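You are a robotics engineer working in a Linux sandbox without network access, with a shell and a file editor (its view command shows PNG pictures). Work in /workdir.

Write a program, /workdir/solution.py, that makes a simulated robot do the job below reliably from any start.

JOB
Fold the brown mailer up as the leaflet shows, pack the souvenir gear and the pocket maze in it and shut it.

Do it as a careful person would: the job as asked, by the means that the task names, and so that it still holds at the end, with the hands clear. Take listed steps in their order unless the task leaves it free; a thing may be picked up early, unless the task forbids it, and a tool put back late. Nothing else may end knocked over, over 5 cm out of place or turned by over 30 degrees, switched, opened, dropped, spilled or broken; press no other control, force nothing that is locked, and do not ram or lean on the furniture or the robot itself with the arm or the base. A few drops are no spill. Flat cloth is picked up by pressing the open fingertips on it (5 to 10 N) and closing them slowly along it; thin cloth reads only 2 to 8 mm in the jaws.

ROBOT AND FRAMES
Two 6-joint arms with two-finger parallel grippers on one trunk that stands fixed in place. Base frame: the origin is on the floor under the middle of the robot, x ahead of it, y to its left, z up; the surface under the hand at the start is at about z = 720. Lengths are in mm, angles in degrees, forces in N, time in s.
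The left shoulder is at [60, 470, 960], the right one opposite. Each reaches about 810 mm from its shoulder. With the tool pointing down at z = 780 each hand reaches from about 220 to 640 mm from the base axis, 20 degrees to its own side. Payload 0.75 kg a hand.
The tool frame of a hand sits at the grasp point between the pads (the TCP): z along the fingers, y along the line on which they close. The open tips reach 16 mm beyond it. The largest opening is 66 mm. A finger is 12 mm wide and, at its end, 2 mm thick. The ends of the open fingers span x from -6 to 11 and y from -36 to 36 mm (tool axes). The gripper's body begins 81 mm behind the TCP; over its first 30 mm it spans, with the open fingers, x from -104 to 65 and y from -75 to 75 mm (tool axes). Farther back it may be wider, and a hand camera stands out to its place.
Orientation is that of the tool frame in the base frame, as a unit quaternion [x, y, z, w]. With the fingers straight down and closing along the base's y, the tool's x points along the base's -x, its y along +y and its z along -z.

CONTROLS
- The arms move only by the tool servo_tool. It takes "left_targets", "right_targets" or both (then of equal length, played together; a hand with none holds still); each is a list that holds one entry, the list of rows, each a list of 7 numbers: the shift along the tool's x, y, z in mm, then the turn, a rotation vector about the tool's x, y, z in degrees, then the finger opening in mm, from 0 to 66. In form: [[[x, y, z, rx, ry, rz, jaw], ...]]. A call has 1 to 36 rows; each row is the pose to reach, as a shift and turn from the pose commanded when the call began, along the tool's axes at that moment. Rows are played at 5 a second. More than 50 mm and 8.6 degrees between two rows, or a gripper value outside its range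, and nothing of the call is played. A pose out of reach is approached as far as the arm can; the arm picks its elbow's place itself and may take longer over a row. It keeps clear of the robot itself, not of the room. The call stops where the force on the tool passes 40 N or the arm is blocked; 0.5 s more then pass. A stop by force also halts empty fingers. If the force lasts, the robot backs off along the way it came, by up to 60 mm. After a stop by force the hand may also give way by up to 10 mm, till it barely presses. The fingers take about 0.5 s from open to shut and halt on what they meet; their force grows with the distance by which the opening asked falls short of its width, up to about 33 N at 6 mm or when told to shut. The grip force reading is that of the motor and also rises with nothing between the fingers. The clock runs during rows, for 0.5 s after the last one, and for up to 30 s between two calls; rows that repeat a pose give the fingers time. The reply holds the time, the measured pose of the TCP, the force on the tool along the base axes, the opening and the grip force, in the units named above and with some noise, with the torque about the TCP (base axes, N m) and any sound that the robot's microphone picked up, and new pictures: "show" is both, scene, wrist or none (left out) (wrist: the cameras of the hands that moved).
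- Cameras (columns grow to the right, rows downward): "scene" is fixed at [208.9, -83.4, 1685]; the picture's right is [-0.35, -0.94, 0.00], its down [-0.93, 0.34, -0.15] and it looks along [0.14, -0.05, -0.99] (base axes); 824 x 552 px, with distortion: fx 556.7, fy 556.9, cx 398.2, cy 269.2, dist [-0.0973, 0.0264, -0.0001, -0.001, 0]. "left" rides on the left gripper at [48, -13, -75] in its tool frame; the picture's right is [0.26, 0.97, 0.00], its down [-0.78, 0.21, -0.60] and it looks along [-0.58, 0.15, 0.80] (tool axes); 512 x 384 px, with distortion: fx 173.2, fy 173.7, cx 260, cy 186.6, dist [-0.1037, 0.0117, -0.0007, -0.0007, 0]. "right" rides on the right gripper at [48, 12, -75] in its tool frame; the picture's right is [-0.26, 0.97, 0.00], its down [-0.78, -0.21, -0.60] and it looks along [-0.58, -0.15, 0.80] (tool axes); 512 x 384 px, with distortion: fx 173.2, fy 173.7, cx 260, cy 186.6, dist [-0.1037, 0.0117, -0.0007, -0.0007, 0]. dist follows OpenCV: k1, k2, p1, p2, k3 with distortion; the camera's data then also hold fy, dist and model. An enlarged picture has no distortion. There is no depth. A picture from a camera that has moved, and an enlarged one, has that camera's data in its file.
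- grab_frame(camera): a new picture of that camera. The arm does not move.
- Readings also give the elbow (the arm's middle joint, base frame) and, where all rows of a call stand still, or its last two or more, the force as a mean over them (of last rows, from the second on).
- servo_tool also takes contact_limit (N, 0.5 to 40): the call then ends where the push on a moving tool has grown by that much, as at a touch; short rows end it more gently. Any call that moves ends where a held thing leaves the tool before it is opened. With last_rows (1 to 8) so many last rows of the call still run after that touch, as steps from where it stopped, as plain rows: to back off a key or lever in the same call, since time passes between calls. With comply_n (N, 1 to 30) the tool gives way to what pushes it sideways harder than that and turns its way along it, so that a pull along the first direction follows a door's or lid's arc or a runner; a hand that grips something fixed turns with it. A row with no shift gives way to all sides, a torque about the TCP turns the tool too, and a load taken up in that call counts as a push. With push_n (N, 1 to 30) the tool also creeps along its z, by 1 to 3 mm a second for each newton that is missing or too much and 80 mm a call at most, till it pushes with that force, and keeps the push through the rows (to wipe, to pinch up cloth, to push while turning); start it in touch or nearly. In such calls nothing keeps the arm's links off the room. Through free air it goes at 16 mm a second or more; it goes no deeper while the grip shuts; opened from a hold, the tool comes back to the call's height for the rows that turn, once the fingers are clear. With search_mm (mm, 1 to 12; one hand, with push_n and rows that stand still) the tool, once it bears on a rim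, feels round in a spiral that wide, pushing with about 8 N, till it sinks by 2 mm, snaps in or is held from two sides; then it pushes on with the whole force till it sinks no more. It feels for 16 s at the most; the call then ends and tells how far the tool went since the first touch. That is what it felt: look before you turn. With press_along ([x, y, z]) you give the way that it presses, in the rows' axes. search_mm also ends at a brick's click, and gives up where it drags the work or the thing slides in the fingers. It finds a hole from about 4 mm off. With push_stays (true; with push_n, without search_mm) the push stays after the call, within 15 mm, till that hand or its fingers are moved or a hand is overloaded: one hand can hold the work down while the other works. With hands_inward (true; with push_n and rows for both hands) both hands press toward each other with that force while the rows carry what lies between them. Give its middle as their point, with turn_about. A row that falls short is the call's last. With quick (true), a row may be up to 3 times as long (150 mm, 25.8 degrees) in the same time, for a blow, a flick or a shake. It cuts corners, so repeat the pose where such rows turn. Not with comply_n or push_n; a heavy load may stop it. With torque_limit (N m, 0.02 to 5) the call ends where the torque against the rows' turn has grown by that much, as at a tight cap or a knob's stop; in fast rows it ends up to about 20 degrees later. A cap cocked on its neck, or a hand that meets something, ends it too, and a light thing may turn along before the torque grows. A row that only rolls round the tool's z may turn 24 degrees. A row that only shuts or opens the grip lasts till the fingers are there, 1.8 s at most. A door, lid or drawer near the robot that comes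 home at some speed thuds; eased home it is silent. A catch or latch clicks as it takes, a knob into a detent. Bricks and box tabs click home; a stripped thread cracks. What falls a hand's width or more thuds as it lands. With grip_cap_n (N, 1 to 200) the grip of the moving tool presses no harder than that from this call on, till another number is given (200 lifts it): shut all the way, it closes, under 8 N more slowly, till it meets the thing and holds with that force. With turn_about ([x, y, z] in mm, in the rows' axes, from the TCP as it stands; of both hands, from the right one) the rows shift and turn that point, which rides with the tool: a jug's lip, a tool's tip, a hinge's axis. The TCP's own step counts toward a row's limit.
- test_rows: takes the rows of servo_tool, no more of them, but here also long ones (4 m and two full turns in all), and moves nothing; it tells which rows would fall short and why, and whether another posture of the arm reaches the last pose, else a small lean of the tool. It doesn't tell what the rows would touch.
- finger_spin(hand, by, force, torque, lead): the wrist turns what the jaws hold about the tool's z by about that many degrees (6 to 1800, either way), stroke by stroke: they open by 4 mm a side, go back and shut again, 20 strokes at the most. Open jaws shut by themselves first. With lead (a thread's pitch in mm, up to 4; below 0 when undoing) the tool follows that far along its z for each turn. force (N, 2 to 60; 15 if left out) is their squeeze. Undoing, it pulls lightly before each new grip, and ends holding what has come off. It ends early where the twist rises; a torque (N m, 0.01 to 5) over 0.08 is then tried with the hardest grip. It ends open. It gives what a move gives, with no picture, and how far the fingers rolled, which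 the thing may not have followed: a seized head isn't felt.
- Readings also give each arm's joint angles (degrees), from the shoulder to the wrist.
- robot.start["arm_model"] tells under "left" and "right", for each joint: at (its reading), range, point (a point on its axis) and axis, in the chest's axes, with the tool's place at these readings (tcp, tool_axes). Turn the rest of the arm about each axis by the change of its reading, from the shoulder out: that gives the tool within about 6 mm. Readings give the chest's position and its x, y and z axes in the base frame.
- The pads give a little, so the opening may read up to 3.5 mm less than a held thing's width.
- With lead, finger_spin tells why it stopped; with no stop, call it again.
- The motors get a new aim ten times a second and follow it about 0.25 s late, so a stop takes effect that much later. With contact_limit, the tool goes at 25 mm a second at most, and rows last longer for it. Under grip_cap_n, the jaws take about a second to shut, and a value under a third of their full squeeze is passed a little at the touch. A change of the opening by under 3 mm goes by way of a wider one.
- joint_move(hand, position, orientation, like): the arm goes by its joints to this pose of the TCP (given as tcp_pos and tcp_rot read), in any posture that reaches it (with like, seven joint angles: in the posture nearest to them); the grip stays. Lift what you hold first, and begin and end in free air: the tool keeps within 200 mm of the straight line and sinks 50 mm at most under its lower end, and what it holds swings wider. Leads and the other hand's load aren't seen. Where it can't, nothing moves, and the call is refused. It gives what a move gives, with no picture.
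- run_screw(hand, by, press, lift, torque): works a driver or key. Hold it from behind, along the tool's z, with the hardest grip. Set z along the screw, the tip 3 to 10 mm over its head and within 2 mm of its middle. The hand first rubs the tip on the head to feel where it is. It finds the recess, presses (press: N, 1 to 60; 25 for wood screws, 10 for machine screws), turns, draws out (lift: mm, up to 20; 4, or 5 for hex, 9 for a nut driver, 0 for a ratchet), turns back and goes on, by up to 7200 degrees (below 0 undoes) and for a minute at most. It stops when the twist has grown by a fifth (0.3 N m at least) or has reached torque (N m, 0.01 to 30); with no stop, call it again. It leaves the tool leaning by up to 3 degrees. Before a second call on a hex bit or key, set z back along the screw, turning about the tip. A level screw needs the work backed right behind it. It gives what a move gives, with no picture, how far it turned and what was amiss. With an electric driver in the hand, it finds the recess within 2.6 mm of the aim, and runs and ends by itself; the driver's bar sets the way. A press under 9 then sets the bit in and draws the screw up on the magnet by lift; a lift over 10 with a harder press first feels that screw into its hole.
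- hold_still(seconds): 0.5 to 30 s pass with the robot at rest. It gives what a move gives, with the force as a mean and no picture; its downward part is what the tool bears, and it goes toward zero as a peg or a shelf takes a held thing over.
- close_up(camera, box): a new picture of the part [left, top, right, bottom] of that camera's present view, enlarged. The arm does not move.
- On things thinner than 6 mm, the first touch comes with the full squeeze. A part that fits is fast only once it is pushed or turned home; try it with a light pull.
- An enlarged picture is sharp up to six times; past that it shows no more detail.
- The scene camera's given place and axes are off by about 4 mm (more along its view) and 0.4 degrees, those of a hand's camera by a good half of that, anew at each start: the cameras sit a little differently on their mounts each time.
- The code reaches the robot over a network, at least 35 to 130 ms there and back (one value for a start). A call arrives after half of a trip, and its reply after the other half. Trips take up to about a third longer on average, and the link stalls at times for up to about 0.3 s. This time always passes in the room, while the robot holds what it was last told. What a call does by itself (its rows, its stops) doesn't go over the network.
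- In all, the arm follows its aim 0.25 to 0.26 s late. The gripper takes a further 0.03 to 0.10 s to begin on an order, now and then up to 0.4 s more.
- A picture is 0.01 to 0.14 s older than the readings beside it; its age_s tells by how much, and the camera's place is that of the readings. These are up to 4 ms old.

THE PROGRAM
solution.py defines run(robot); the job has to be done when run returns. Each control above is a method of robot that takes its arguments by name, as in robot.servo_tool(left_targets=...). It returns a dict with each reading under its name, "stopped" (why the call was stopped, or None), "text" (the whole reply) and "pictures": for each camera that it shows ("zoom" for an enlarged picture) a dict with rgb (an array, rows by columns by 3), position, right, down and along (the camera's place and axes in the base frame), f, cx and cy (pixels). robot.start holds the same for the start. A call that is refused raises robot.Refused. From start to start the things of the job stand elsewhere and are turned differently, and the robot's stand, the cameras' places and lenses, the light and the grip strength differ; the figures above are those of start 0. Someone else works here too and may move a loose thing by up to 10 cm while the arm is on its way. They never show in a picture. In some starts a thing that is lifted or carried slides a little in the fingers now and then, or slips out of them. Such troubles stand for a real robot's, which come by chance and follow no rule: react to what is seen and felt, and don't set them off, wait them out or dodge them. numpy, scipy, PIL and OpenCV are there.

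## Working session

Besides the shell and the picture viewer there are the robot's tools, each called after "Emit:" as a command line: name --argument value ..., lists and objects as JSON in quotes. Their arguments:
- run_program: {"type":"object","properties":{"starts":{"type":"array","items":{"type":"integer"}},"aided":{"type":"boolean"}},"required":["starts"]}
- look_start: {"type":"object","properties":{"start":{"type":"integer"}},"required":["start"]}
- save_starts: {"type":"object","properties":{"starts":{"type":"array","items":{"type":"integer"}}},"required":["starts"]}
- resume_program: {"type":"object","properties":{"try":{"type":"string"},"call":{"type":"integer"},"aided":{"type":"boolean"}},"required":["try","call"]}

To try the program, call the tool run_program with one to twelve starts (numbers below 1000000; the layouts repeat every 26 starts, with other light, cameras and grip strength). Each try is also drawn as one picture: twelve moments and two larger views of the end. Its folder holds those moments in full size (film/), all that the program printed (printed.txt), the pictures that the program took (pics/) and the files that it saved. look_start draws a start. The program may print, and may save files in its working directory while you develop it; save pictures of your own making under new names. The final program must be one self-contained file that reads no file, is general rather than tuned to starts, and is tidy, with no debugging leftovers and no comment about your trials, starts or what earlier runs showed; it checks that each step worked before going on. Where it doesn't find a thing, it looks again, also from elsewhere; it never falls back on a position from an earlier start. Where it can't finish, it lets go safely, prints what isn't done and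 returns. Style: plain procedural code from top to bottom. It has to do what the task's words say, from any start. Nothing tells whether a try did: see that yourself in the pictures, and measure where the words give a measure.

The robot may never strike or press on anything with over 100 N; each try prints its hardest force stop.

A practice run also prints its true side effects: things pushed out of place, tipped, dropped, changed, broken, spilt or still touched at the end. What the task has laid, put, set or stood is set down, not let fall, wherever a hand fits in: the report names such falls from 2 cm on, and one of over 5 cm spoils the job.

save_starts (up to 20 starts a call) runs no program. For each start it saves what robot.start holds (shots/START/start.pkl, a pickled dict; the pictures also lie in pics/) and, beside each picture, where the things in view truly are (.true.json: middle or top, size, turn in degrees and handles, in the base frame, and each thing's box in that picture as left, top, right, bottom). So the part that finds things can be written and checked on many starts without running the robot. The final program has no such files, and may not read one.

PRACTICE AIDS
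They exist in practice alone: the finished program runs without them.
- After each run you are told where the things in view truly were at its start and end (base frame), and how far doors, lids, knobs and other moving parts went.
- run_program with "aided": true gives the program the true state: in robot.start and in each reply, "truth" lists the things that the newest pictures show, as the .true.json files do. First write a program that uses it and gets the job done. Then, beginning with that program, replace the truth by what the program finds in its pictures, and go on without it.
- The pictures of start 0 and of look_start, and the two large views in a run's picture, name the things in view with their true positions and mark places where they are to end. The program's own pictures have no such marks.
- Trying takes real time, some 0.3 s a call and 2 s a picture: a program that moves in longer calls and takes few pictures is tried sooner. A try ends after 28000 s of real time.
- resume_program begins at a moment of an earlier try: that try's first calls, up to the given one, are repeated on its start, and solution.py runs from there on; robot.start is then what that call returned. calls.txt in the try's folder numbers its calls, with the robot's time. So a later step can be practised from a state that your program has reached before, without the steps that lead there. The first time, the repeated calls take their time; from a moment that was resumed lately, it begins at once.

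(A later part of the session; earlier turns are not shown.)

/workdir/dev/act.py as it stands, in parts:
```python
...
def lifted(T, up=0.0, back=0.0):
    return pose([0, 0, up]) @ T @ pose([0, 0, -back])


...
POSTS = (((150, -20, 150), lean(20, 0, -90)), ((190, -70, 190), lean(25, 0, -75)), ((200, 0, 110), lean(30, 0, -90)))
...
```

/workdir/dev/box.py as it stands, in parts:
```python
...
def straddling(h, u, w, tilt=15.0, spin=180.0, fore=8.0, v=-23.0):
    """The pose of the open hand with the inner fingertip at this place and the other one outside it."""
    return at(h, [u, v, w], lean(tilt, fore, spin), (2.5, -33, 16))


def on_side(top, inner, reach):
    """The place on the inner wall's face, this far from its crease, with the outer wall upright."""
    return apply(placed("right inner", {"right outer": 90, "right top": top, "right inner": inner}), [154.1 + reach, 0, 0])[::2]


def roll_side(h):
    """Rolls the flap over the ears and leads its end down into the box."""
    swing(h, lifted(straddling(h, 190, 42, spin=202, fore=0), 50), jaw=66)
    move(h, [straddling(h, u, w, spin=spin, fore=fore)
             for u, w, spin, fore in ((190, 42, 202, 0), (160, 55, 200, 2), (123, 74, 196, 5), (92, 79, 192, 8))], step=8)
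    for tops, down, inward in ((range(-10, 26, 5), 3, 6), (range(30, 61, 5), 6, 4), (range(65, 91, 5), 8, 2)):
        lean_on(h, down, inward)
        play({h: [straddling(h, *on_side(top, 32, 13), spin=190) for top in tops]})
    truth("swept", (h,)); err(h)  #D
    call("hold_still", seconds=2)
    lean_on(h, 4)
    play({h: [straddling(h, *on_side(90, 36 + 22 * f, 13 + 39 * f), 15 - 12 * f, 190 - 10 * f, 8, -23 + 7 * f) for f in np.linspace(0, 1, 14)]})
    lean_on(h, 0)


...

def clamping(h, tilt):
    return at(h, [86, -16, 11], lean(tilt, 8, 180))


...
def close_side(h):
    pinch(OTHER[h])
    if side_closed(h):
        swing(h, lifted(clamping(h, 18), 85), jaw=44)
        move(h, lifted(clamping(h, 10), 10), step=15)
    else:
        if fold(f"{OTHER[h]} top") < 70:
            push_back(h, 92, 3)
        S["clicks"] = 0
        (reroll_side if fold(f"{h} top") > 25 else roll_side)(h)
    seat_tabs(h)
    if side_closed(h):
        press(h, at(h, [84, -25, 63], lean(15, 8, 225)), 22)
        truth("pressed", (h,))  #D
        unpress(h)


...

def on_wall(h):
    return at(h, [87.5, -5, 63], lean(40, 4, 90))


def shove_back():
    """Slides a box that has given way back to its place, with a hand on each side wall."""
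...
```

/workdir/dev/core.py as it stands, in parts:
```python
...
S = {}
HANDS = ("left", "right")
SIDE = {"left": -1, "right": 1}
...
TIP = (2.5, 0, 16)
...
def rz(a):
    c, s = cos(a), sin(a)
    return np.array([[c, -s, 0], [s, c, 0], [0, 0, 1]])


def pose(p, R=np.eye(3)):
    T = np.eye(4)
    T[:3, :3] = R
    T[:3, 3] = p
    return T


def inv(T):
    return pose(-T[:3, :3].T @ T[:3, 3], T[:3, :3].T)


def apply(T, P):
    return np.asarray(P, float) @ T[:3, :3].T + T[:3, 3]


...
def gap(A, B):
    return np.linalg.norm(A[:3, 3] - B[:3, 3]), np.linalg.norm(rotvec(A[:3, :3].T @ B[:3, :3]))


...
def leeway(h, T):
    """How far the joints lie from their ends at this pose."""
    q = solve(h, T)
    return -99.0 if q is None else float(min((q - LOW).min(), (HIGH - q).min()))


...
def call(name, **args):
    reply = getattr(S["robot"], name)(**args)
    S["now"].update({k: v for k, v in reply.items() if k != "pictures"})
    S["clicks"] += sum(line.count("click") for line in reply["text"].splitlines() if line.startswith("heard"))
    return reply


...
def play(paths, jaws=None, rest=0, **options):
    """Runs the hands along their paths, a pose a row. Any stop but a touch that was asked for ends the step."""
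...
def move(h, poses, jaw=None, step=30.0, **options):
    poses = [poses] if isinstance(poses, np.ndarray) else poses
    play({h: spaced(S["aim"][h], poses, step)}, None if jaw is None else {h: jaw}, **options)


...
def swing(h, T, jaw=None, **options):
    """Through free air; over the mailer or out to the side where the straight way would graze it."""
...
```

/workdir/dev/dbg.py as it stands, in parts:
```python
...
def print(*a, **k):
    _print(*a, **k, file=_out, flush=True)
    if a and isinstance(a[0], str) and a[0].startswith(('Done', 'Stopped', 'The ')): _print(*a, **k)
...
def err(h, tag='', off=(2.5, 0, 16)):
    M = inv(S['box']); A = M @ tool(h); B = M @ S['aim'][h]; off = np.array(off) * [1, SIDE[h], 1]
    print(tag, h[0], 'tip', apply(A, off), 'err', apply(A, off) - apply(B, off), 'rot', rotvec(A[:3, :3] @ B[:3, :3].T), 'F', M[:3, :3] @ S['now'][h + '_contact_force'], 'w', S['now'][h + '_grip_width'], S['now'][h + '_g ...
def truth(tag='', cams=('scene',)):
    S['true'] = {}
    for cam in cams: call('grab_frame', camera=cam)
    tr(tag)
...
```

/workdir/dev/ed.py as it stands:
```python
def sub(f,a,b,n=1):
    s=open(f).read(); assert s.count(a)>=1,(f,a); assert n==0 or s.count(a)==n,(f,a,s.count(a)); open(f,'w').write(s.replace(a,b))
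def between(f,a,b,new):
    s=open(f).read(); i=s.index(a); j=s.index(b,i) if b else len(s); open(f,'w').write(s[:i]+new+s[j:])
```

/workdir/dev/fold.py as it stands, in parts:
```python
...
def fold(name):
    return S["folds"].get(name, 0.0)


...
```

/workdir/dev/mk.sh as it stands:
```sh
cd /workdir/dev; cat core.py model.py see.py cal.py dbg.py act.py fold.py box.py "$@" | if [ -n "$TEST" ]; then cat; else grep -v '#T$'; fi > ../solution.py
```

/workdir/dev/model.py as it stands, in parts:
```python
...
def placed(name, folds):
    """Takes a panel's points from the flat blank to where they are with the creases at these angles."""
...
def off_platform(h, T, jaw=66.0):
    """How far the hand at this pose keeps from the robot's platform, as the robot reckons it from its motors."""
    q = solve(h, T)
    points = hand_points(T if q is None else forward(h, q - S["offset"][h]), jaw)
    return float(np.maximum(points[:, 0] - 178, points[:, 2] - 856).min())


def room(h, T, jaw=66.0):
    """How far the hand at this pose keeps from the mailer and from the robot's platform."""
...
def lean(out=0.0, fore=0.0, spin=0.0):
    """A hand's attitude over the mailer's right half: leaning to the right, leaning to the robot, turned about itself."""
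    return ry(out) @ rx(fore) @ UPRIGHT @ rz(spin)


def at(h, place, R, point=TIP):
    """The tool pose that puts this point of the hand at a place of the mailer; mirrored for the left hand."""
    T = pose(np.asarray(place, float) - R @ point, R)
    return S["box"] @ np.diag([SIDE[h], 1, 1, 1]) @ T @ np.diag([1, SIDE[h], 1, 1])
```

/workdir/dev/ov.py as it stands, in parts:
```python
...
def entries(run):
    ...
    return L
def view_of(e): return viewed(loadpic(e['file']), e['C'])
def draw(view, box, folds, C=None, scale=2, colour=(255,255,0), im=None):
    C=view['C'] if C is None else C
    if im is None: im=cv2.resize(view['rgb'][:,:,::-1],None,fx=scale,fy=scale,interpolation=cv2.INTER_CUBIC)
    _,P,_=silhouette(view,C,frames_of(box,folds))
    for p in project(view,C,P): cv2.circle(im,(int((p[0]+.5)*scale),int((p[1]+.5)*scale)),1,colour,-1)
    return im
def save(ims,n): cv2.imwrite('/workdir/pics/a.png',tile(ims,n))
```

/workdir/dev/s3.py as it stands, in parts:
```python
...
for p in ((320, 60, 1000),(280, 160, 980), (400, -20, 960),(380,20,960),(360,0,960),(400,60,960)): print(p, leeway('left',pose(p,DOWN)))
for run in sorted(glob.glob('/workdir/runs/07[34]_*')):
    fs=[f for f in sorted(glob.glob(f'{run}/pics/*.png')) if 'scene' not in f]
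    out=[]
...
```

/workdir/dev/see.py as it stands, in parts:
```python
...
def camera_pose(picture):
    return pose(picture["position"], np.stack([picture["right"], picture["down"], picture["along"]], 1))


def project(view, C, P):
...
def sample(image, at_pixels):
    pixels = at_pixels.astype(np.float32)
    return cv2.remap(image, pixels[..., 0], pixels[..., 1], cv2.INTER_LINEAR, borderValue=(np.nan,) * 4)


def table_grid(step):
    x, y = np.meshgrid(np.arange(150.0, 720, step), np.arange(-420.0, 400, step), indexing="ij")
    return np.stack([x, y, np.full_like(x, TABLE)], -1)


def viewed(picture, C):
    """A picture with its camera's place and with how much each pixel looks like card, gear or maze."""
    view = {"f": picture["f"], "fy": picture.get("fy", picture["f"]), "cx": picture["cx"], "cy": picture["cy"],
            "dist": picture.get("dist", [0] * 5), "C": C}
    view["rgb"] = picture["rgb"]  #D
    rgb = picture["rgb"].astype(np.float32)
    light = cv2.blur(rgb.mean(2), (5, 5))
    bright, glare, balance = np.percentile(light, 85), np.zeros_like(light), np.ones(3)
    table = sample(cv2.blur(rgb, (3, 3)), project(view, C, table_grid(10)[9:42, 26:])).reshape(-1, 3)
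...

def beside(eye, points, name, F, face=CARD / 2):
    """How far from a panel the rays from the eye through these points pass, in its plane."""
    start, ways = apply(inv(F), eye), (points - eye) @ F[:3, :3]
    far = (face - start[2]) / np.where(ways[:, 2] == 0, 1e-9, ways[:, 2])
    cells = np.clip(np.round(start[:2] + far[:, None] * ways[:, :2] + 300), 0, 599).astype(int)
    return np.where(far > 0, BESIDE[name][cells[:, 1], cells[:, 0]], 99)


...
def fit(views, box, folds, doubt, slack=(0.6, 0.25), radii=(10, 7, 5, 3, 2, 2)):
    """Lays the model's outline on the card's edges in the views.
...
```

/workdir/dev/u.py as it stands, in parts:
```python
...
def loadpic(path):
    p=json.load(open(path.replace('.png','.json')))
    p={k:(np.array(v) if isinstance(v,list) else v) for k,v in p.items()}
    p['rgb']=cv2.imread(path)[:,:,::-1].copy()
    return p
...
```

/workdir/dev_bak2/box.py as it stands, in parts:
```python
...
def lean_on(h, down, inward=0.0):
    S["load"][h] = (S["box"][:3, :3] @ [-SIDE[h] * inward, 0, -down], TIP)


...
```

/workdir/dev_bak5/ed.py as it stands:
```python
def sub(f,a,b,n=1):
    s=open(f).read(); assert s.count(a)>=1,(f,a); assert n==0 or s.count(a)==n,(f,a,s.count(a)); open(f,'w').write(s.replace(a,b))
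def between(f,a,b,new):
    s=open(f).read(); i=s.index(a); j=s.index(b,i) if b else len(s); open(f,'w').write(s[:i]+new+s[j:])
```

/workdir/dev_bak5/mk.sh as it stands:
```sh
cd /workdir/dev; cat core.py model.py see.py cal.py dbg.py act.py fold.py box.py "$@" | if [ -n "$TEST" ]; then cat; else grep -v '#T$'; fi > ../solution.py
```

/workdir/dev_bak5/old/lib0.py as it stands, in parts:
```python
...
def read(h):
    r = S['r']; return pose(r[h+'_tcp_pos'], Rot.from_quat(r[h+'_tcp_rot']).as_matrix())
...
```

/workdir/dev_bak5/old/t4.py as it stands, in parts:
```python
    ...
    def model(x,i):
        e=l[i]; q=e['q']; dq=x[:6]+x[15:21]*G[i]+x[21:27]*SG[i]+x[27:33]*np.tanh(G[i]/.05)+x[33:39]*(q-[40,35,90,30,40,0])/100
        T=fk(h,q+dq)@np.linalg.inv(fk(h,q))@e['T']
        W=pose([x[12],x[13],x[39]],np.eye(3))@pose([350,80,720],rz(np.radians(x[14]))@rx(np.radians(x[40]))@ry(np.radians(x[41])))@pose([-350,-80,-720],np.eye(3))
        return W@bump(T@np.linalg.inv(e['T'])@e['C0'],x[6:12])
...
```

```bash
cd /workdir/dev; python - <<'E'
from ed import *
between('box.py','def on_side(top, inner, reach):','def clamping(','''def on_side(outer, top, inner, reach):
    """The place on the inner wall's face, this far from its crease."""
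    return apply(placed("right inner", {"right outer": outer, "right top": top, "right inner": inner}), [154.1 + reach, 0, 0])[::2]


def sweep_side(h):
    """Pushes the raised flap upright and begins to bend it over the ears."""
    swing(h, lifted(straddling(h, 190, 42, spin=202, fore=0), 50), jaw=66)
    move(h, [straddling(h, u, w, spin=spin, fore=fore)
             for u, w, spin, fore in ((190, 42, 202, 0), (160, 55, 200, 2), (123, 74, 196, 5), (92, 79, 192, 8))], step=8)
    for tops, down, inward in ((range(-10, 26, 5), 3, 6), (range(30, 61, 5), 6, 4)):
        lean_on(h, down, inward)
        play({h: [straddling(h, *on_side(90, top, 32, 13), spin=190) for top in tops]})


def catch_side(h):
    """Sets a fingertip on a wall that has sprung half open and takes it upright again."""
    path = [straddling(h, *on_side(outer, 60, 40, 13), spin=190) for outer in np.linspace(fold(f"{h} outer"), 90, 14)]
    swing(h, lifted(path[0], 60), jaw=66)
    move(h, pose(S["box"][:3, :3] @ [6 * SIDE[h], 0, 8]) @ path[0], step=15)
    move(h, path[0], step=4)
    lean_on(h, 4, 4)
    play({h: path})
    truth("upright", (h,)); err(h)  #D


def roll_side(h):
    """Rolls the flap over the ears and leads its end down into the box."""
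    (catch_side if fold(f"{h} top") > 25 else sweep_side)(h)
    lean_on(h, 8, 2)
    play({h: [straddling(h, *on_side(90, top, 32, 13), spin=190) for top in range(65, 91, 5)]})
    truth("swept", (h,)); err(h)  #D
    call("hold_still", seconds=2)
    lean_on(h, 4)
    play({h: [straddling(h, *on_side(90, 90, 36 + 22 * f, 13 + 39 * f), 15 - 12 * f, 190 - 10 * f, 8, -23 + 7 * f)
              for f in np.linspace(0, 1, 14)]})
    lean_on(h, 0)


''')
sub('box.py','''        (reroll_side if fold(f"{h} top") > 25 else roll_side)(h)''','''        roll_side(h)''')
sub('box.py','''def on_wall(h):
    return at(h, [87.5, -5, 63], lean(40, 4, 90))
''','''def on_wall(h):
    """The pose with both open fingertips on the outer edge of a side wall, farther back on it if the box is near the robot."""
    T = at(h, [87.5, -5, 63], lean(40, 4, 90))
    return pose(S["box"][:3, 1] * np.clip(22 - off_platform(h, T, 46), 0, 28)) @ T
''')
E
cat > s4.py <<'E'
from ov import *
S.update(offset={h:np.zeros(6) for h in HANDS})
S['folds']={'front':90,'back':82,'right outer':50,'right top':50,'right inner':50,'right front ear':85,'right back ear':85,'left outer':50,'left top':50,'left inner':50,'left front ear':85,'left back ear':85}
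for xy,yaw in (((372,30),-90),((382,30),-95),((365,35),-86)):
  S['box']=pose([*xy,720],rz(yaw))
  for h in HANDS:
    path=[straddling(h, *on_side(outer, 60, 40, 13), spin=190) for outer in np.linspace(45, 90, 5)]
    print(h,[round(leeway(h,T)) for T in [lifted(path[0],60)]+path],[round(room(h,T)) for T in [lifted(path[0],60)]+path])
print([on_side(o,60,40,13) for o in (50,70,90)], [on_side(50,*a,13) for a in ((50,50),(42,63),(17,78))])
for x in (338,300,270,255):
  S['box']=pose([x,40,720],rz(-90))
  for h in HANDS:
    T=on_wall(h); print(x,h,apply(inv(S['box'])@T,TIP),round(off_platform(h,T,46)),round(off_platform(h,lifted(T,25,50),46)),round(leeway(h,T)), round(off_platform(h,at(h,*POSTS[0]))))
E
python s4.py; grep -n "MARK wings" -A40 ../runs/074_start2/dbg.txt | cut -c1-150 | sed -E 's/ (lbe|lfe|liw|llw|rbe|rfe|riw|rlw|low|lwt|row|rwt)=[-0-9.]+//g' | head -34; sed -n 620,626p ../runs/074_start2/calls.txt
```

```text
left [28, 18, 19, 20, 21, 22] [51, 0, 0, 4, 0, 5]
right [31, 22, 24, 25, 26, 27] [51, 0, 0, 4, 0, 5]
left [23, 18, 21, 23, 24, 24] [51, 0, 0, 4, 0, 5]
right [31, 21, 23, 25, 26, 27] [51, 0, 0, 4, 0, 5]
left [26, 15, 17, 18, 19, 20] [51, 0, 0, 4, 0, 5]
right [32, 23, 25, 26, 27, 28] [51, 0, 0, 4, 0, 5]
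[array([113.34,  60.31]), array([91.61, 65.31]), array([69.49, 62.57])] [array([114.47,  60.61]), array([114.78,  59.75]), array([118.95,  61.08])]
338 left [-87.5  -5.   63. ] 72 69 25 80
338 right [87.5 -5.  63. ] 72 69 19 80
300 left [-87.5  -5.   63. ] 34 42 23 51
300 right [87.5 -5.  63. ] 34 42 17 51
270 left [-87.5   12.98  63.  ] 22 42 23 32
270 right [87.5  12.98 63.  ] 22 42 16 32
255 left [-87.5  23.   63. ] 17 41 22 22
255 right [87.5 23.  63. ] 17 41 16 22
261:MARK wings call 605 t 1234.4
262-  fit left 0.93 [345.2  35.7] -88.4 moved [ 1.6 -2. ] b=82.2
263-survey TRUTH [345.0, 34.0, 721.0] -88.0 0 bw=84.3 fw=90.1
264-detour left [5, 17] 17
265-lid (np.float64(37.0), 86) TRUTH [264.0, 26.0, 721.0] -81.0 0 bw=84.3 fw=90.1
266- l tip [-11.  -48.4 111.8] err [ 0.6  1.2 -1.5] rot [ 0.1  0.3 -0.3] F [2.3 2.3 3.3] w 66.1 0.1
267-lid (66, 86) TRUTH [264.0, 26.0, 722.0] -81.0 1 bw=84.3 tf=63.3
268- l tip [-11.5 -17.3 137.3] err [ 0.1 -1.8 -2.4] rot [-0.3  0.3 -0. ] F [-9.5 -6.9 -0.4] w 66.1 0.0
269-detour left [3, 7] 7
270-  fit left 0.30 0.17 0.66 0.75 [266.5  31.7] -81.5 moved [  1.9 -78.8] l=-1.8 b=84.6
271-survey TRUTH [264.0, 27.0, 721.0] -81.0 0 bw=84.3 tf=54.
272-detour right [19, 25] 25
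273-  fit right 0.70 [265.7  31. ] -80.0 moved [ 0.5 -0.8] b=82.6
274-survey TRUTH [264.0, 27.0, 721.0] -81.0 0 tf=54
275-TEXT 625 ["left hand out of reach, approached as far as the arm can: row 1 (row 1: the arm would meet the robot's body; short by 12.0 mm and 2.0 d
276-stopped: 625 a row fell short
277-The step broke off: a row fell short
278-  fit left 0.42 0.72 [265.7  26.5] -81.9 moved [ 4.4 -0.8] l=-0.1 b=82.5
279-survey TRUTH [264.0, 27.0, 721.0] -81.0 0 bw=84.3 fw=90.1
280-  fit right 0.66 0.65 [265.5  30.4] -80.1 moved [-3.9  0.3] b=82.0
281-survey TRUTH [264.0, 27.0, 721.0] -81.0 0
282-TEXT 643 ["left hand out of reach, approached as far as the arm can: row 1 (row 1: the arm would meet the robot's body; short by 11.0 mm and 2.0 d
283-stopped: 643 a row fell short
284-The step broke off: a row fell short
285-  fit left 0.42 0.75 [263.6  26.6] -80.3 moved [ 3.4 -2.5] l=-0.3 b=82.7
286-survey TRUTH [262.0, 27.0, 721.0] -80.0 0 bw=84.3 fw=90.1
287-  fit right 0.66 0.61 [262.   29.6] -78.4 moved [-3.2 -1. ] b=81.5
288-survey TRUTH [262.0, 27.0, 721.0] -80.0 0
289-TEXT 659 ["left hand out of reach, approached as far as the arm can: row 3 (row 3: the arm would meet the robot's body; short by 23.0 mm and 0.0 d
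290-stopped: 659 a row fell short
291-The step broke off: a row fell short
292-  fit left 0.44 0.72 [263.   26.4] -80.3 moved [3.3 0.3] l=0.5 b=82.3
293-survey TRUTH [262.0, 27.0, 721.0] -80.0 0 bw=84.3 fw=90.1
294-Stopped: the lid could not be bent. Not done: shut the mailer
620 1271.3 s servo_tool
621 1271.4 s grab_frame
622 1278.7 s servo_tool
623 1279.9 s servo_tool
624 1281.1 s servo_tool
625 1281.9 s servo_tool
626 1282.7 s joint_move
```

```bash
cd /workdir/dev; cat > s5.py <<'E'
from ov import *
import importlib.util
old={}
exec('\n'.join(l for l in (open('/workdir/dev_bak5/core.py').read()+open('/workdir/dev_bak5/model.py').read()+open('/workdir/dev_bak5/see.py').read()).split('\n') if not l.rstrip().endswith('#D')),old)
for run in sys.argv[1:]:
    L=[e for e in entries(run) if 'observe' in e['by'][:1] or e['by'][0]=='observe']
    ds=[]
    for e in L:
        p=loadpic(e['file']); a=old['viewed'](p,e['C']); b=viewed(p,e['C'])
        if b['level']<=200: continue
        d={'place':8,'turn':3}
        fa=fit([a],e['box'],e['folds'],d); fb=fit([b],e['box'],e['folds'],d)
        ds.append((fb[3]-fa[3],*gap(fa[0],fb[0]),np.nanmean(b['card']>0.55)-np.nanmean(a['card']>0.55)))
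    ds=np.array(ds); print(run,len(ds),'share',np.percentile(ds[:,0],[0,10,50,90,100]),'mm',np.percentile(ds[:,1],[50,90,100]),'card',np.percentile(ds[:,3],[50,100]))
E
python s5.py 073_start10 073_start5 073_start17
```

```text
073_start10 57 share [-0.91 -0.01  0.    0.01  0.49] mm [0.04 0.49 3.14] card [0.02 0.24]
073_start5 10 share [-0.01 -0.01  0.    0.01  0.01] mm [0.14 0.61 0.84] card [0.02 0.05]
073_start17 11 share [-0.02 -0.02  0.    0.    0.02] mm [0.04 0.34 0.62] card [0.05 0.09]
```

```bash
cd /workdir/dev; cat >> s5.py <<'E'
ims=[]
for e in L:
    p=loadpic(e['file']); a=old['viewed'](p,e['C']); b=viewed(p,e['C'])
    fa=fit([a],e['box'],e['folds'],d); fb=fit([b],e['box'],e['folds'],d)
    if abs(fa[3]-fb[3])>0.05 or np.nanmean(b['card']>0.55)-np.nanmean(a['card']>0.55)>0.15:
        print(e['n'],e['by'],fa[3],fb[3],b['level'])
        ims+=[draw(b,fb[0],fb[1],None,1)]+[cv2.cvtColor(np.nan_to_num(v['card']*255,nan=60).astype(np.uint8),cv2.COLOR_GRAY2BGR) for v in (a,b)]
save(ims[:12],3)
E
python s5.py 073_start10
```

```text
073_start10 57 share [-0.91 -0.01  0.    0.01  0.49] mm [0.04 0.49 3.14] card [0.02 0.24]
80 ['observe', 'survey', 'lay_out', 'attempt'] 0.4280821917808219 0.9204152249134948 240.68143
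175 ['observe', 'hover', 'lift_back', 'attempt'] 0.9119496855345912 0.0 208.1684
```

View /workdir/pics/a.png

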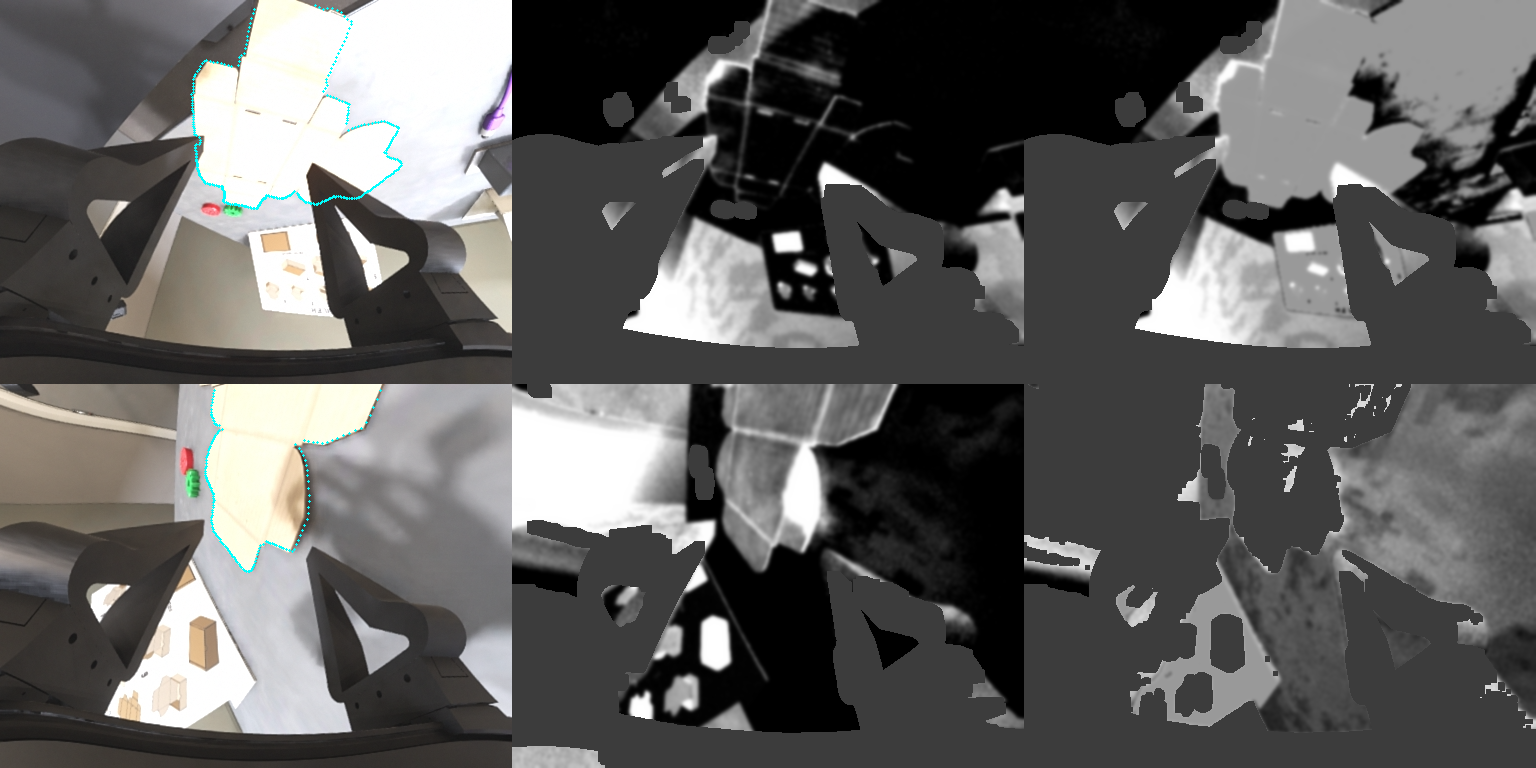

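```bash
cd /workdir/dev; cat > s6.py <<'E'
from ov import *
e=[e for e in entries('073_start10') if e['n']==175][0]
p=loadpic(e['file']); view=viewed(p,e['C']); rgb=p['rgb'].astype(np.float32); bright=np.percentile(cv2.blur(rgb.mean(2),(5,5)),85)
table = sample(cv2.blur(rgb, (3, 3)), project(view, e['C'], table_grid(10)[9:42, 26:])).reshape(-1, 3)
print(np.isfinite(table[:,0]).sum())
table = table[(table.mean(1) + 5 > 0.4 * bright) & (table.max(1) < 250)] + 5
w=table[:,0]/table[:,2]; print(len(table),np.percentile(w,[0,4,8,12,20,50,80]))
print(table[np.argsort(w)][:40:3])
E
python s6.py
```

```text
1079
583 [0.7  0.78 0.9  0.96 0.98 1.   1.04]
[[ 88.77 224.5  127.42]
 [ 88.94 218.79 125.9 ]
 [ 64.68 176.19  91.02]
 [108.5  250.7  150.83]
 [118.28 253.52 160.51]
 [ 60.73 151.77  82.02]
 [110.29 238.2  147.43]
 [ 63.79 158.44  83.35]
 [129.85 247.32 166.54]
 [ 58.99 130.11  74.39]
 [ 76.4  168.31  94.37]
 [ 75.68 158.11  92.48]
 [129.9  245.87 157.41]
 [159.98 239.87 187.06]]
```

```bash
cd /workdir/dev; python - <<'E'
from ed import *
sub('see.py','''    table = table[(table.mean(1) + 5 > 0.4 * bright) & (table.max(1) < 250)] + 5
''','''    table = table[(table.mean(1) + 5 > 0.4 * bright) & (table.max(1) < 250) & (table[:, 1] < 1.08 * table.mean(1))] + 5
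''')
E
cat > s7.py <<'E'
from ov import *
# spread of the white balance over each run's pictures
import re as _re
src2=open('see.py').read(); src2=src2[src2.index('def viewed'):src2.index('def beside')].replace('    return view','    return balance, len(table)')
exec(src2.replace('def viewed','def wb'))
for run in sorted(glob.glob('/workdir/runs/07[34]_*')):
    fs=[f for f in sorted(glob.glob(f'{run}/pics/*.png')) if 'scene' not in f]
    out=[]
    for h in HANDS:
        L=np.array([wb(p,camera_pose(p))[0] for p in map(loadpic,[f for f in fs if h in f][::2])])
        m=np.median(L,0); w=L[:,0]/L[:,2]/(m[0]/m[2])
        out.append('%s %s %s'%(h,m,np.percentile(w,[0,10,90,100])))
    print(os.path.basename(run),*out)
E
python s7.py
```

```text
073_start0 left [1.07 0.98 0.96] [0.98 0.99 1.02 1.14] right [1.02 0.98 1.  ] [0.98 0.98 1.02 1.03]
073_start10 left [0.99 0.99 1.01] [0.99 0.99 1.01 1.02] right [1.03 0.99 0.98] [0.99 0.99 1.02 1.03]
073_start11 left [1.05 0.98 0.97] [0.95 0.98 1.01 1.02] right [1.03 0.99 0.98] [0.96 0.97 1.01 1.04]
073_start13 left [1.04 0.98 0.98] [0.95 0.98 1.01 1.02] right [1.04 0.98 0.98] [0.95 0.95 1.01 1.02]
073_start14 left [0.97 0.99 1.04] [0.98 0.99 1.01 1.01] right [0.97 1.   1.03] [0.99 0.99 1.02 1.03]
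073_start17 left [1.   0.98 1.02] [0.99 0.99 1.   1.01] right [1.   0.97 1.02] [0.98 0.99 1.01 1.02]
073_start18 left [1.07 0.98 0.95] [0.97 0.98 1.02 1.03] right [1.04 1.   0.97] [0.97 0.98 1.03 1.04]
073_start2 left [1.04 1.   0.97] [0.96 0.99 1.01 1.03] right [1.03 1.   0.97] [0.97 0.98 1.03 1.05]
073_start3 left [1.   1.01 1.  ] [0.96 0.99 1.02 1.03] right [0.98 1.   1.02] [0.97 0.98 1.02 1.03]
073_start4 left [1.01 1.01 0.98] [0.96 0.98 1.02 1.02] right [1.01 1.   0.99] [0.97 0.97 1.04 1.05]
073_start5 left [1.02 0.99 1.  ] [0.98 0.99 1.02 1.05] right [0.99 0.98 1.02] [0.98 0.98 1.03 1.03]
073_start8 left [1.02 1.   0.99] [0.95 0.97 1.01 1.03] right [0.99 0.99 1.01] [0.97 0.97 1.02 1.05]
074_start11 left [1.05 0.98 0.96] [0.94 0.96 1.01 1.01] right [1.03 0.99 0.98] [0.95 0.95 1.03 1.04]
074_start13 left [1.04 0.98 0.98] [0.96 0.99 1.02 1.03] right [1.04 0.98 0.98] [0.95 0.96 1.03 1.03]
074_start19 left [0.97 0.99 1.04] [0.98 0.99 1.   1.  ] right [1.   0.98 1.02] [0.99 0.99 1.02 1.02]
074_start2 left [1.04 1.   0.97] [0.96 0.98 1.02 1.03] right [1.03 1.   0.97] [0.97 0.98 1.03 1.05]
074_start20 left [0.99 1.   1.01] [0.96 0.98 1.02 1.02] right [1.05 1.   0.95] [0.96 0.96 1.03 1.04]
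```

```bash
cd /workdir; sh dev/mk.sh main.py; grep -c '#T' solution.py; python -c "import solution" ; rm -f dbg.txt
```

```text
0
```

Emit:
run_program --starts '[19,2,11,13,47,48,50,27,32,38,33,35]' --aided true

```text
start 19: the program ran to its end; ended at 1230 s after 603 calls; force stops 0; side effects: none; picture: runs/075_start19/film.png
truly, at the start (base frame, mm): brown mailer middle [348.0, 142.0, 722.0], turned -77.0 degrees; souvenir gear middle [343.0, -168.0, 728.0], turned -166.0 degrees; brown mailer inside top [352.0, 143.0, 723.0], turned -77.0 degrees; pocket maze middle [489.0, -111.0, 728.0], turned 15.0 degrees; brown mailer back wall middle [428.0, 161.0, 722.0], turned to -0.0 degrees (shut 90.0, open 0.0); brown mailer left back ear middle [403.0, 266.0, 722.0], turned to -0.0 degrees (shut 90.0, open 0.0); brown mailer left outer wall middle [322.0, 257.0, 722.0], turned to -0.0 degrees (shut 90.0, open 0.0); brown mailer left wall top middle [314.0, 289.0, 722.0], turned to -0.0 degrees (shut 90.0, open 0.0); brown mailer front wall middle [269.0, 124.0, 722.0], turned to -0.0 degrees (shut 90.0, open 0.0); brown mailer lid middle [507.0, 179.0, 722.0], turned to 0.0 degrees (shut 90.0, open 0.0); brown mailer left lid wing middle [485.0, 275.0, 722.0], turned to -0.0 degrees (shut 90.0, open 0.0); brown mailer left front ear middle [245.0, 229.0, 722.0], turned to -0.0 degrees (shut 90.0, open 0.0); brown mailer left inner wall middle [307.0, 321.0, 722.0], turned to -0.0 degrees (shut 90.0, open 0.0); brown mailer right back ear middle [451.0, 56.0, 722.0], turned to -0.0 degrees (shut 90.0, open 0.0); brown mailer right outer wall middle [375.0, 28.0, 722.0], turned to -0.0 degrees (shut 90.0, open 0.0); brown mailer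 right lid wing middle [529.0, 83.0, 722.0], turned to -0.0 degrees (shut 90.0, open 0.0)
truly, at the end (base frame, mm): brown mailer left wall top middle [340.0, 124.0, 781.0], turned to 82.7 degrees (shut 90.0, open 0.0); brown mailer left outer wall middle [340.0, 128.0, 751.0], turned to 89.6 degrees (shut 90.0, open 0.0); brown mailer left inner wall middle [341.0, 121.0, 752.0], turned to 96.6 degrees (shut 90.0, open 0.0); brown mailer left lid wing middle [342.0, 115.0, 757.0], turned to 94.3 degrees (shut 90.0, open 0.0); purple plug middle [450.0, 468.0, 728.0], turned -90.0 degrees; purple lead middle [343.0, 505.0, 723.0]; brown mailer right wall top middle [353.0, -45.0, 781.0], turned to 81.9 degrees (shut 90.0, open 0.0); brown mailer lid middle [347.0, 40.0, 778.0], turned to 91.3 degrees (shut 90.0, open 0.0); brown mailer right outer wall middle [353.0, -49.0, 751.0], turned to 89.6 degrees (shut 90.0, open 0.0); brown mailer right inner wall middle [352.0, -42.0, 752.0], turned to 97.3 degrees (shut 90.0, open 0.0); brown mailer back wall middle [398.0, 43.0, 751.0], turned to 91.3 degrees (shut 90.0, open 0.0); brown mailer tuck flap middle [297.0, 36.0, 750.0], turned to 88.3 degrees (shut 90.0, open 0.0); brown mailer front wall middle [294.0, 36.0, 751.0], turned to 89.0 degrees (shut 90.0, open 0.0); purple plug middle [450.0, 542.0, 728.0], turned -90.0 degrees
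truly, parts that move: brown mailer back wall turns from 90 (shut) to 0 (open) degrees: -0 at the start, -0.1 to 143.5 on the way, 91.3 at the end; brown mailer left back ear turns from 90 (shut) to 0 (open) degrees: -0 at the start, -17.3 to 139.4 on the way, 89.5 at the end; brown mailer left outer wall turns from 90 (shut) to 0 (open) degrees: -0 at the start, -0.3 to 90.5 on the way, 89.6 at the end; brown mailer left wall top turns from 90 (shut) to 0 (open) degrees: -0 at the start, -0 to 89.3 on the way, 82.7 at the end; brown mailer front wall turns from 90 (shut) to 0 (open) degrees: -0 at the start, -0 to 142.3 on the way, 89 at the end; brown mailer lid turns from 90 (shut) to 0 (open) degrees: 0 at the start, -2.9 to 91.3 on the way, 91.3 at the end; brown mailer left lid wing turns from 90 (shut) to 0 (open) degrees: -0 at the start, -0 to 160.4 on the way, 94.3 at the end; brown mailer left front ear turns from 90 (shut) to 0 (open) degrees: -0 at the start, -16.1 to 140.1 on the way, 89.5 at the end
Done.

start 2: the program ran to its end; ended at 1323 s after 648 calls; force stops 1, the hardest at 40 N; side effects: none; picture: runs/075_start2/film.png
truly, at the start (base frame, mm): brown mailer middle [335.0, 81.0, 721.0], turned -109.0 degrees; souvenir gear middle [293.0, -111.0, 731.0], turned -66.0 degrees; brown mailer inside top [339.0, 79.0, 723.0], turned -109.0 degrees; pocket maze middle [559.0, -127.0, 728.0], turned -70.0 degrees; brown mailer right inner wall middle [276.0, -93.0, 721.0], turned to 0.0 degrees (shut 90.0, open 0.0); brown mailer right wall top middle [287.0, -62.0, 721.0], turned to 0.0 degrees (shut 90.0, open 0.0); brown mailer front wall middle [258.0, 107.0, 722.0], turned to -0.0 degrees (shut 90.0, open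 0.0); brown mailer left outer wall middle [373.0, 192.0, 721.0], turned to 0.0 degrees (shut 90.0, open 0.0); brown mailer left front ear middle [294.0, 209.0, 721.0], turned to -0.0 degrees (shut 90.0, open 0.0); brown mailer right back ear middle [377.0, -47.0, 721.0], turned to -0.0 degrees (shut 90.0, open 0.0); brown mailer right outer wall middle [297.0, -31.0, 721.0], turned to -0.0 degrees (shut 90.0, open 0.0); brown mailer left wall top middle [384.0, 223.0, 721.0], turned to 0.0 degrees (shut 90.0, open 0.0); brown mailer back wall middle [413.0, 54.0, 721.0], turned to -0.0 degrees (shut 90.0, open 0.0); brown mailer left back ear middle [446.0, 157.0, 721.0], turned to 0.0 degrees (shut 90.0, open 0.0); brown mailer left inner wall middle [394.0, 254.0, 721.0], turned to 0.0 degrees (shut 90.0, open 0.0); brown mailer right lid wing middle [458.0, -65.0, 721.0], turned to 0.0 degrees (shut 90.0, open 0.0)
truly, at the end (base frame, mm): brown mailer left wall top middle [336.0, 122.0, 781.0], turned to 83.5 degrees (shut 90.0, open 0.0); brown mailer left outer wall middle [336.0, 125.0, 751.0], turned to 89.6 degrees (shut 90.0, open 0.0); brown mailer left inner wall middle [336.0, 118.0, 752.0], turned to 95.8 degrees (shut 90.0, open 0.0); brown mailer left lid wing middle [338.0, 113.0, 757.0], turned to 93.1 degrees (shut 90.0, open 0.0); brown mailer right wall top middle [344.0, -48.0, 781.0], turned to 83.3 degrees (shut 90.0, open 0.0); brown mailer lid middle [340.0, 37.0, 778.0], turned to 91.3 degrees (shut 90.0, open 0.0); brown mailer right outer wall middle [344.0, -52.0, 751.0], turned to 89.6 degrees (shut 90.0, open 0.0); brown mailer right inner wall middle [344.0, -44.0, 752.0], turned to 96.0 degrees (shut 90.0, open 0.0); brown mailer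 front wall middle [287.0, 34.0, 751.0], turned to 89.0 degrees (shut 90.0, open 0.0); brown mailer tuck flap middle [290.0, 34.0, 750.0], turned to 88.3 degrees (shut 90.0, open 0.0); brown mailer back wall middle [392.0, 39.0, 751.0], turned to 91.3 degrees (shut 90.0, open 0.0); mailer leaflet middle [742.0, 232.0, 853.0], turned -95.0 degrees
truly, parts that move: brown mailer right inner wall turns from 90 (shut) to 0 (open) degrees: 0 at the start, -0.3 to 103.8 on the way, 96 at the end; brown mailer right wall top turns from 90 (shut) to 0 (open) degrees: 0 at the start, -0.5 to 92.2 on the way, 83.3 at the end; brown mailer front wall turns from 90 (shut) to 0 (open) degrees: -0 at the start, -0 to 142.6 on the way, 89 at the end; brown mailer left outer wall turns from 90 (shut) to 0 (open) degrees: 0 at the start, -0.2 to 90.5 on the way, 89.6 at the end; brown mailer left front ear turns from 90 (shut) to 0 (open) degrees: -0 at the start, -16.9 to 141.2 on the way, 89.4 at the end; brown mailer right back ear turns from 90 (shut) to 0 (open) degrees: -0 at the start, -19.8 to 139.6 on the way, 89.9 at the end; brown mailer right outer wall turns from 90 (shut) to 0 (open) degrees: -0 at the start, -0.2 to 90.5 on the way, 89.6 at the end; brown mailer left wall top turns from 90 (shut) to 0 (open) degrees: 0 at the start, 0 to 96.7 on the way, 83.5 at the end
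The step broke off: stopped in row 25 (left hand): the force on the tool passed its limit at 40 N (the readings are from after the stop); the commanded pose is now the measured one
Done.

start 11: the program ran to its end; ended at 1268 s after 606 calls; force stops 0; side effects: none; picture: runs/075_start11/film.png
truly, at the start (base frame, mm): brown mailer middle [365.0, 141.0, 721.0], turned -97.0 degrees; souvenir gear middle [373.0, -141.0, 728.0], turned 166.0 degrees; brown mailer inside top [369.0, 141.0, 723.0], turned -97.0 degrees; pocket maze middle [608.0, -125.0, 728.0], turned -67.0 degrees; brown mailer right inner wall middle [343.0, -40.0, 721.0], turned to 0.0 degrees (shut 90.0, open 0.0); brown mailer right wall top middle [347.0, -8.0, 721.0], turned to 0.0 degrees (shut 90.0, open 0.0); brown mailer right outer wall middle [351.0, 24.0, 721.0], turned to -0.0 degrees (shut 90.0, open 0.0); brown mailer left outer wall middle [379.0, 258.0, 721.0], turned to -0.0 degrees (shut 90.0, open 0.0); brown mailer right back ear middle [432.0, 24.0, 721.0], turned to 0.0 degrees (shut 90.0, open 0.0); brown mailer right front ear middle [272.0, 44.0, 721.0], turned to -0.0 degrees (shut 90.0, open 0.0); brown mailer left wall top middle [383.0, 291.0, 721.0], turned to 0.0 degrees (shut 90.0, open 0.0); brown mailer left front ear middle [298.0, 258.0, 721.0], turned to -0.0 degrees (shut 90.0, open 0.0); brown mailer left back ear middle [458.0, 239.0, 721.0], turned to 0.0 degrees (shut 90.0, open 0.0); brown mailer front wall middle [284.0, 151.0, 721.0], turned to 0.0 degrees (shut 90.0, open 0.0); brown mailer back wall middle [446.0, 131.0, 721.0], turned to -0.0 degrees (shut 90.0, open 0.0); brown mailer left inner wall middle [387.0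, 323.0, 721.0], turned to 0.0 degrees (shut 90.0, open 0.0)
truly, at the end (base frame, mm): brown mailer left wall top middle [341.0, 122.0, 781.0], turned to 83.3 degrees (shut 90.0, open 0.0); brown mailer left outer wall middle [341.0, 125.0, 751.0], turned to 89.6 degrees (shut 90.0, open 0.0); brown mailer left inner wall middle [341.0, 118.0, 752.0], turned to 96.0 degrees (shut 90.0, open 0.0); brown mailer left lid wing middle [342.0, 112.0, 757.0], turned to 92.8 degrees (shut 90.0, open 0.0); brown mailer right wall top middle [343.0, -49.0, 781.0], turned to 84.2 degrees (shut 90.0, open 0.0); brown mailer lid middle [342.0, 36.0, 778.0], turned to 91.3 degrees (shut 90.0, open 0.0); brown mailer right outer wall middle [343.0, -52.0, 751.0], turned to 89.6 degrees (shut 90.0, open 0.0); brown mailer right inner wall middle [343.0, -45.0, 752.0], turned to 95.1 degrees (shut 90.0, open 0.0); brown mailer right lid wing middle [344.0, -41.0, 757.0], turned to 89.4 degrees (shut 90.0, open 0.0); brown mailer front wall middle [289.0, 36.0, 751.0], turned to 89.0 degrees (shut 90.0, open 0.0); brown mailer tuck flap middle [292.0, 36.0, 750.0], turned to 88.3 degrees (shut 90.0, open 0.0); brown mailer back wall middle [394.0, 37.0, 751.0], turned to 91.3 degrees (shut 90.0, open 0.0); purple lead middle [343.0, 605.0, 723.0]
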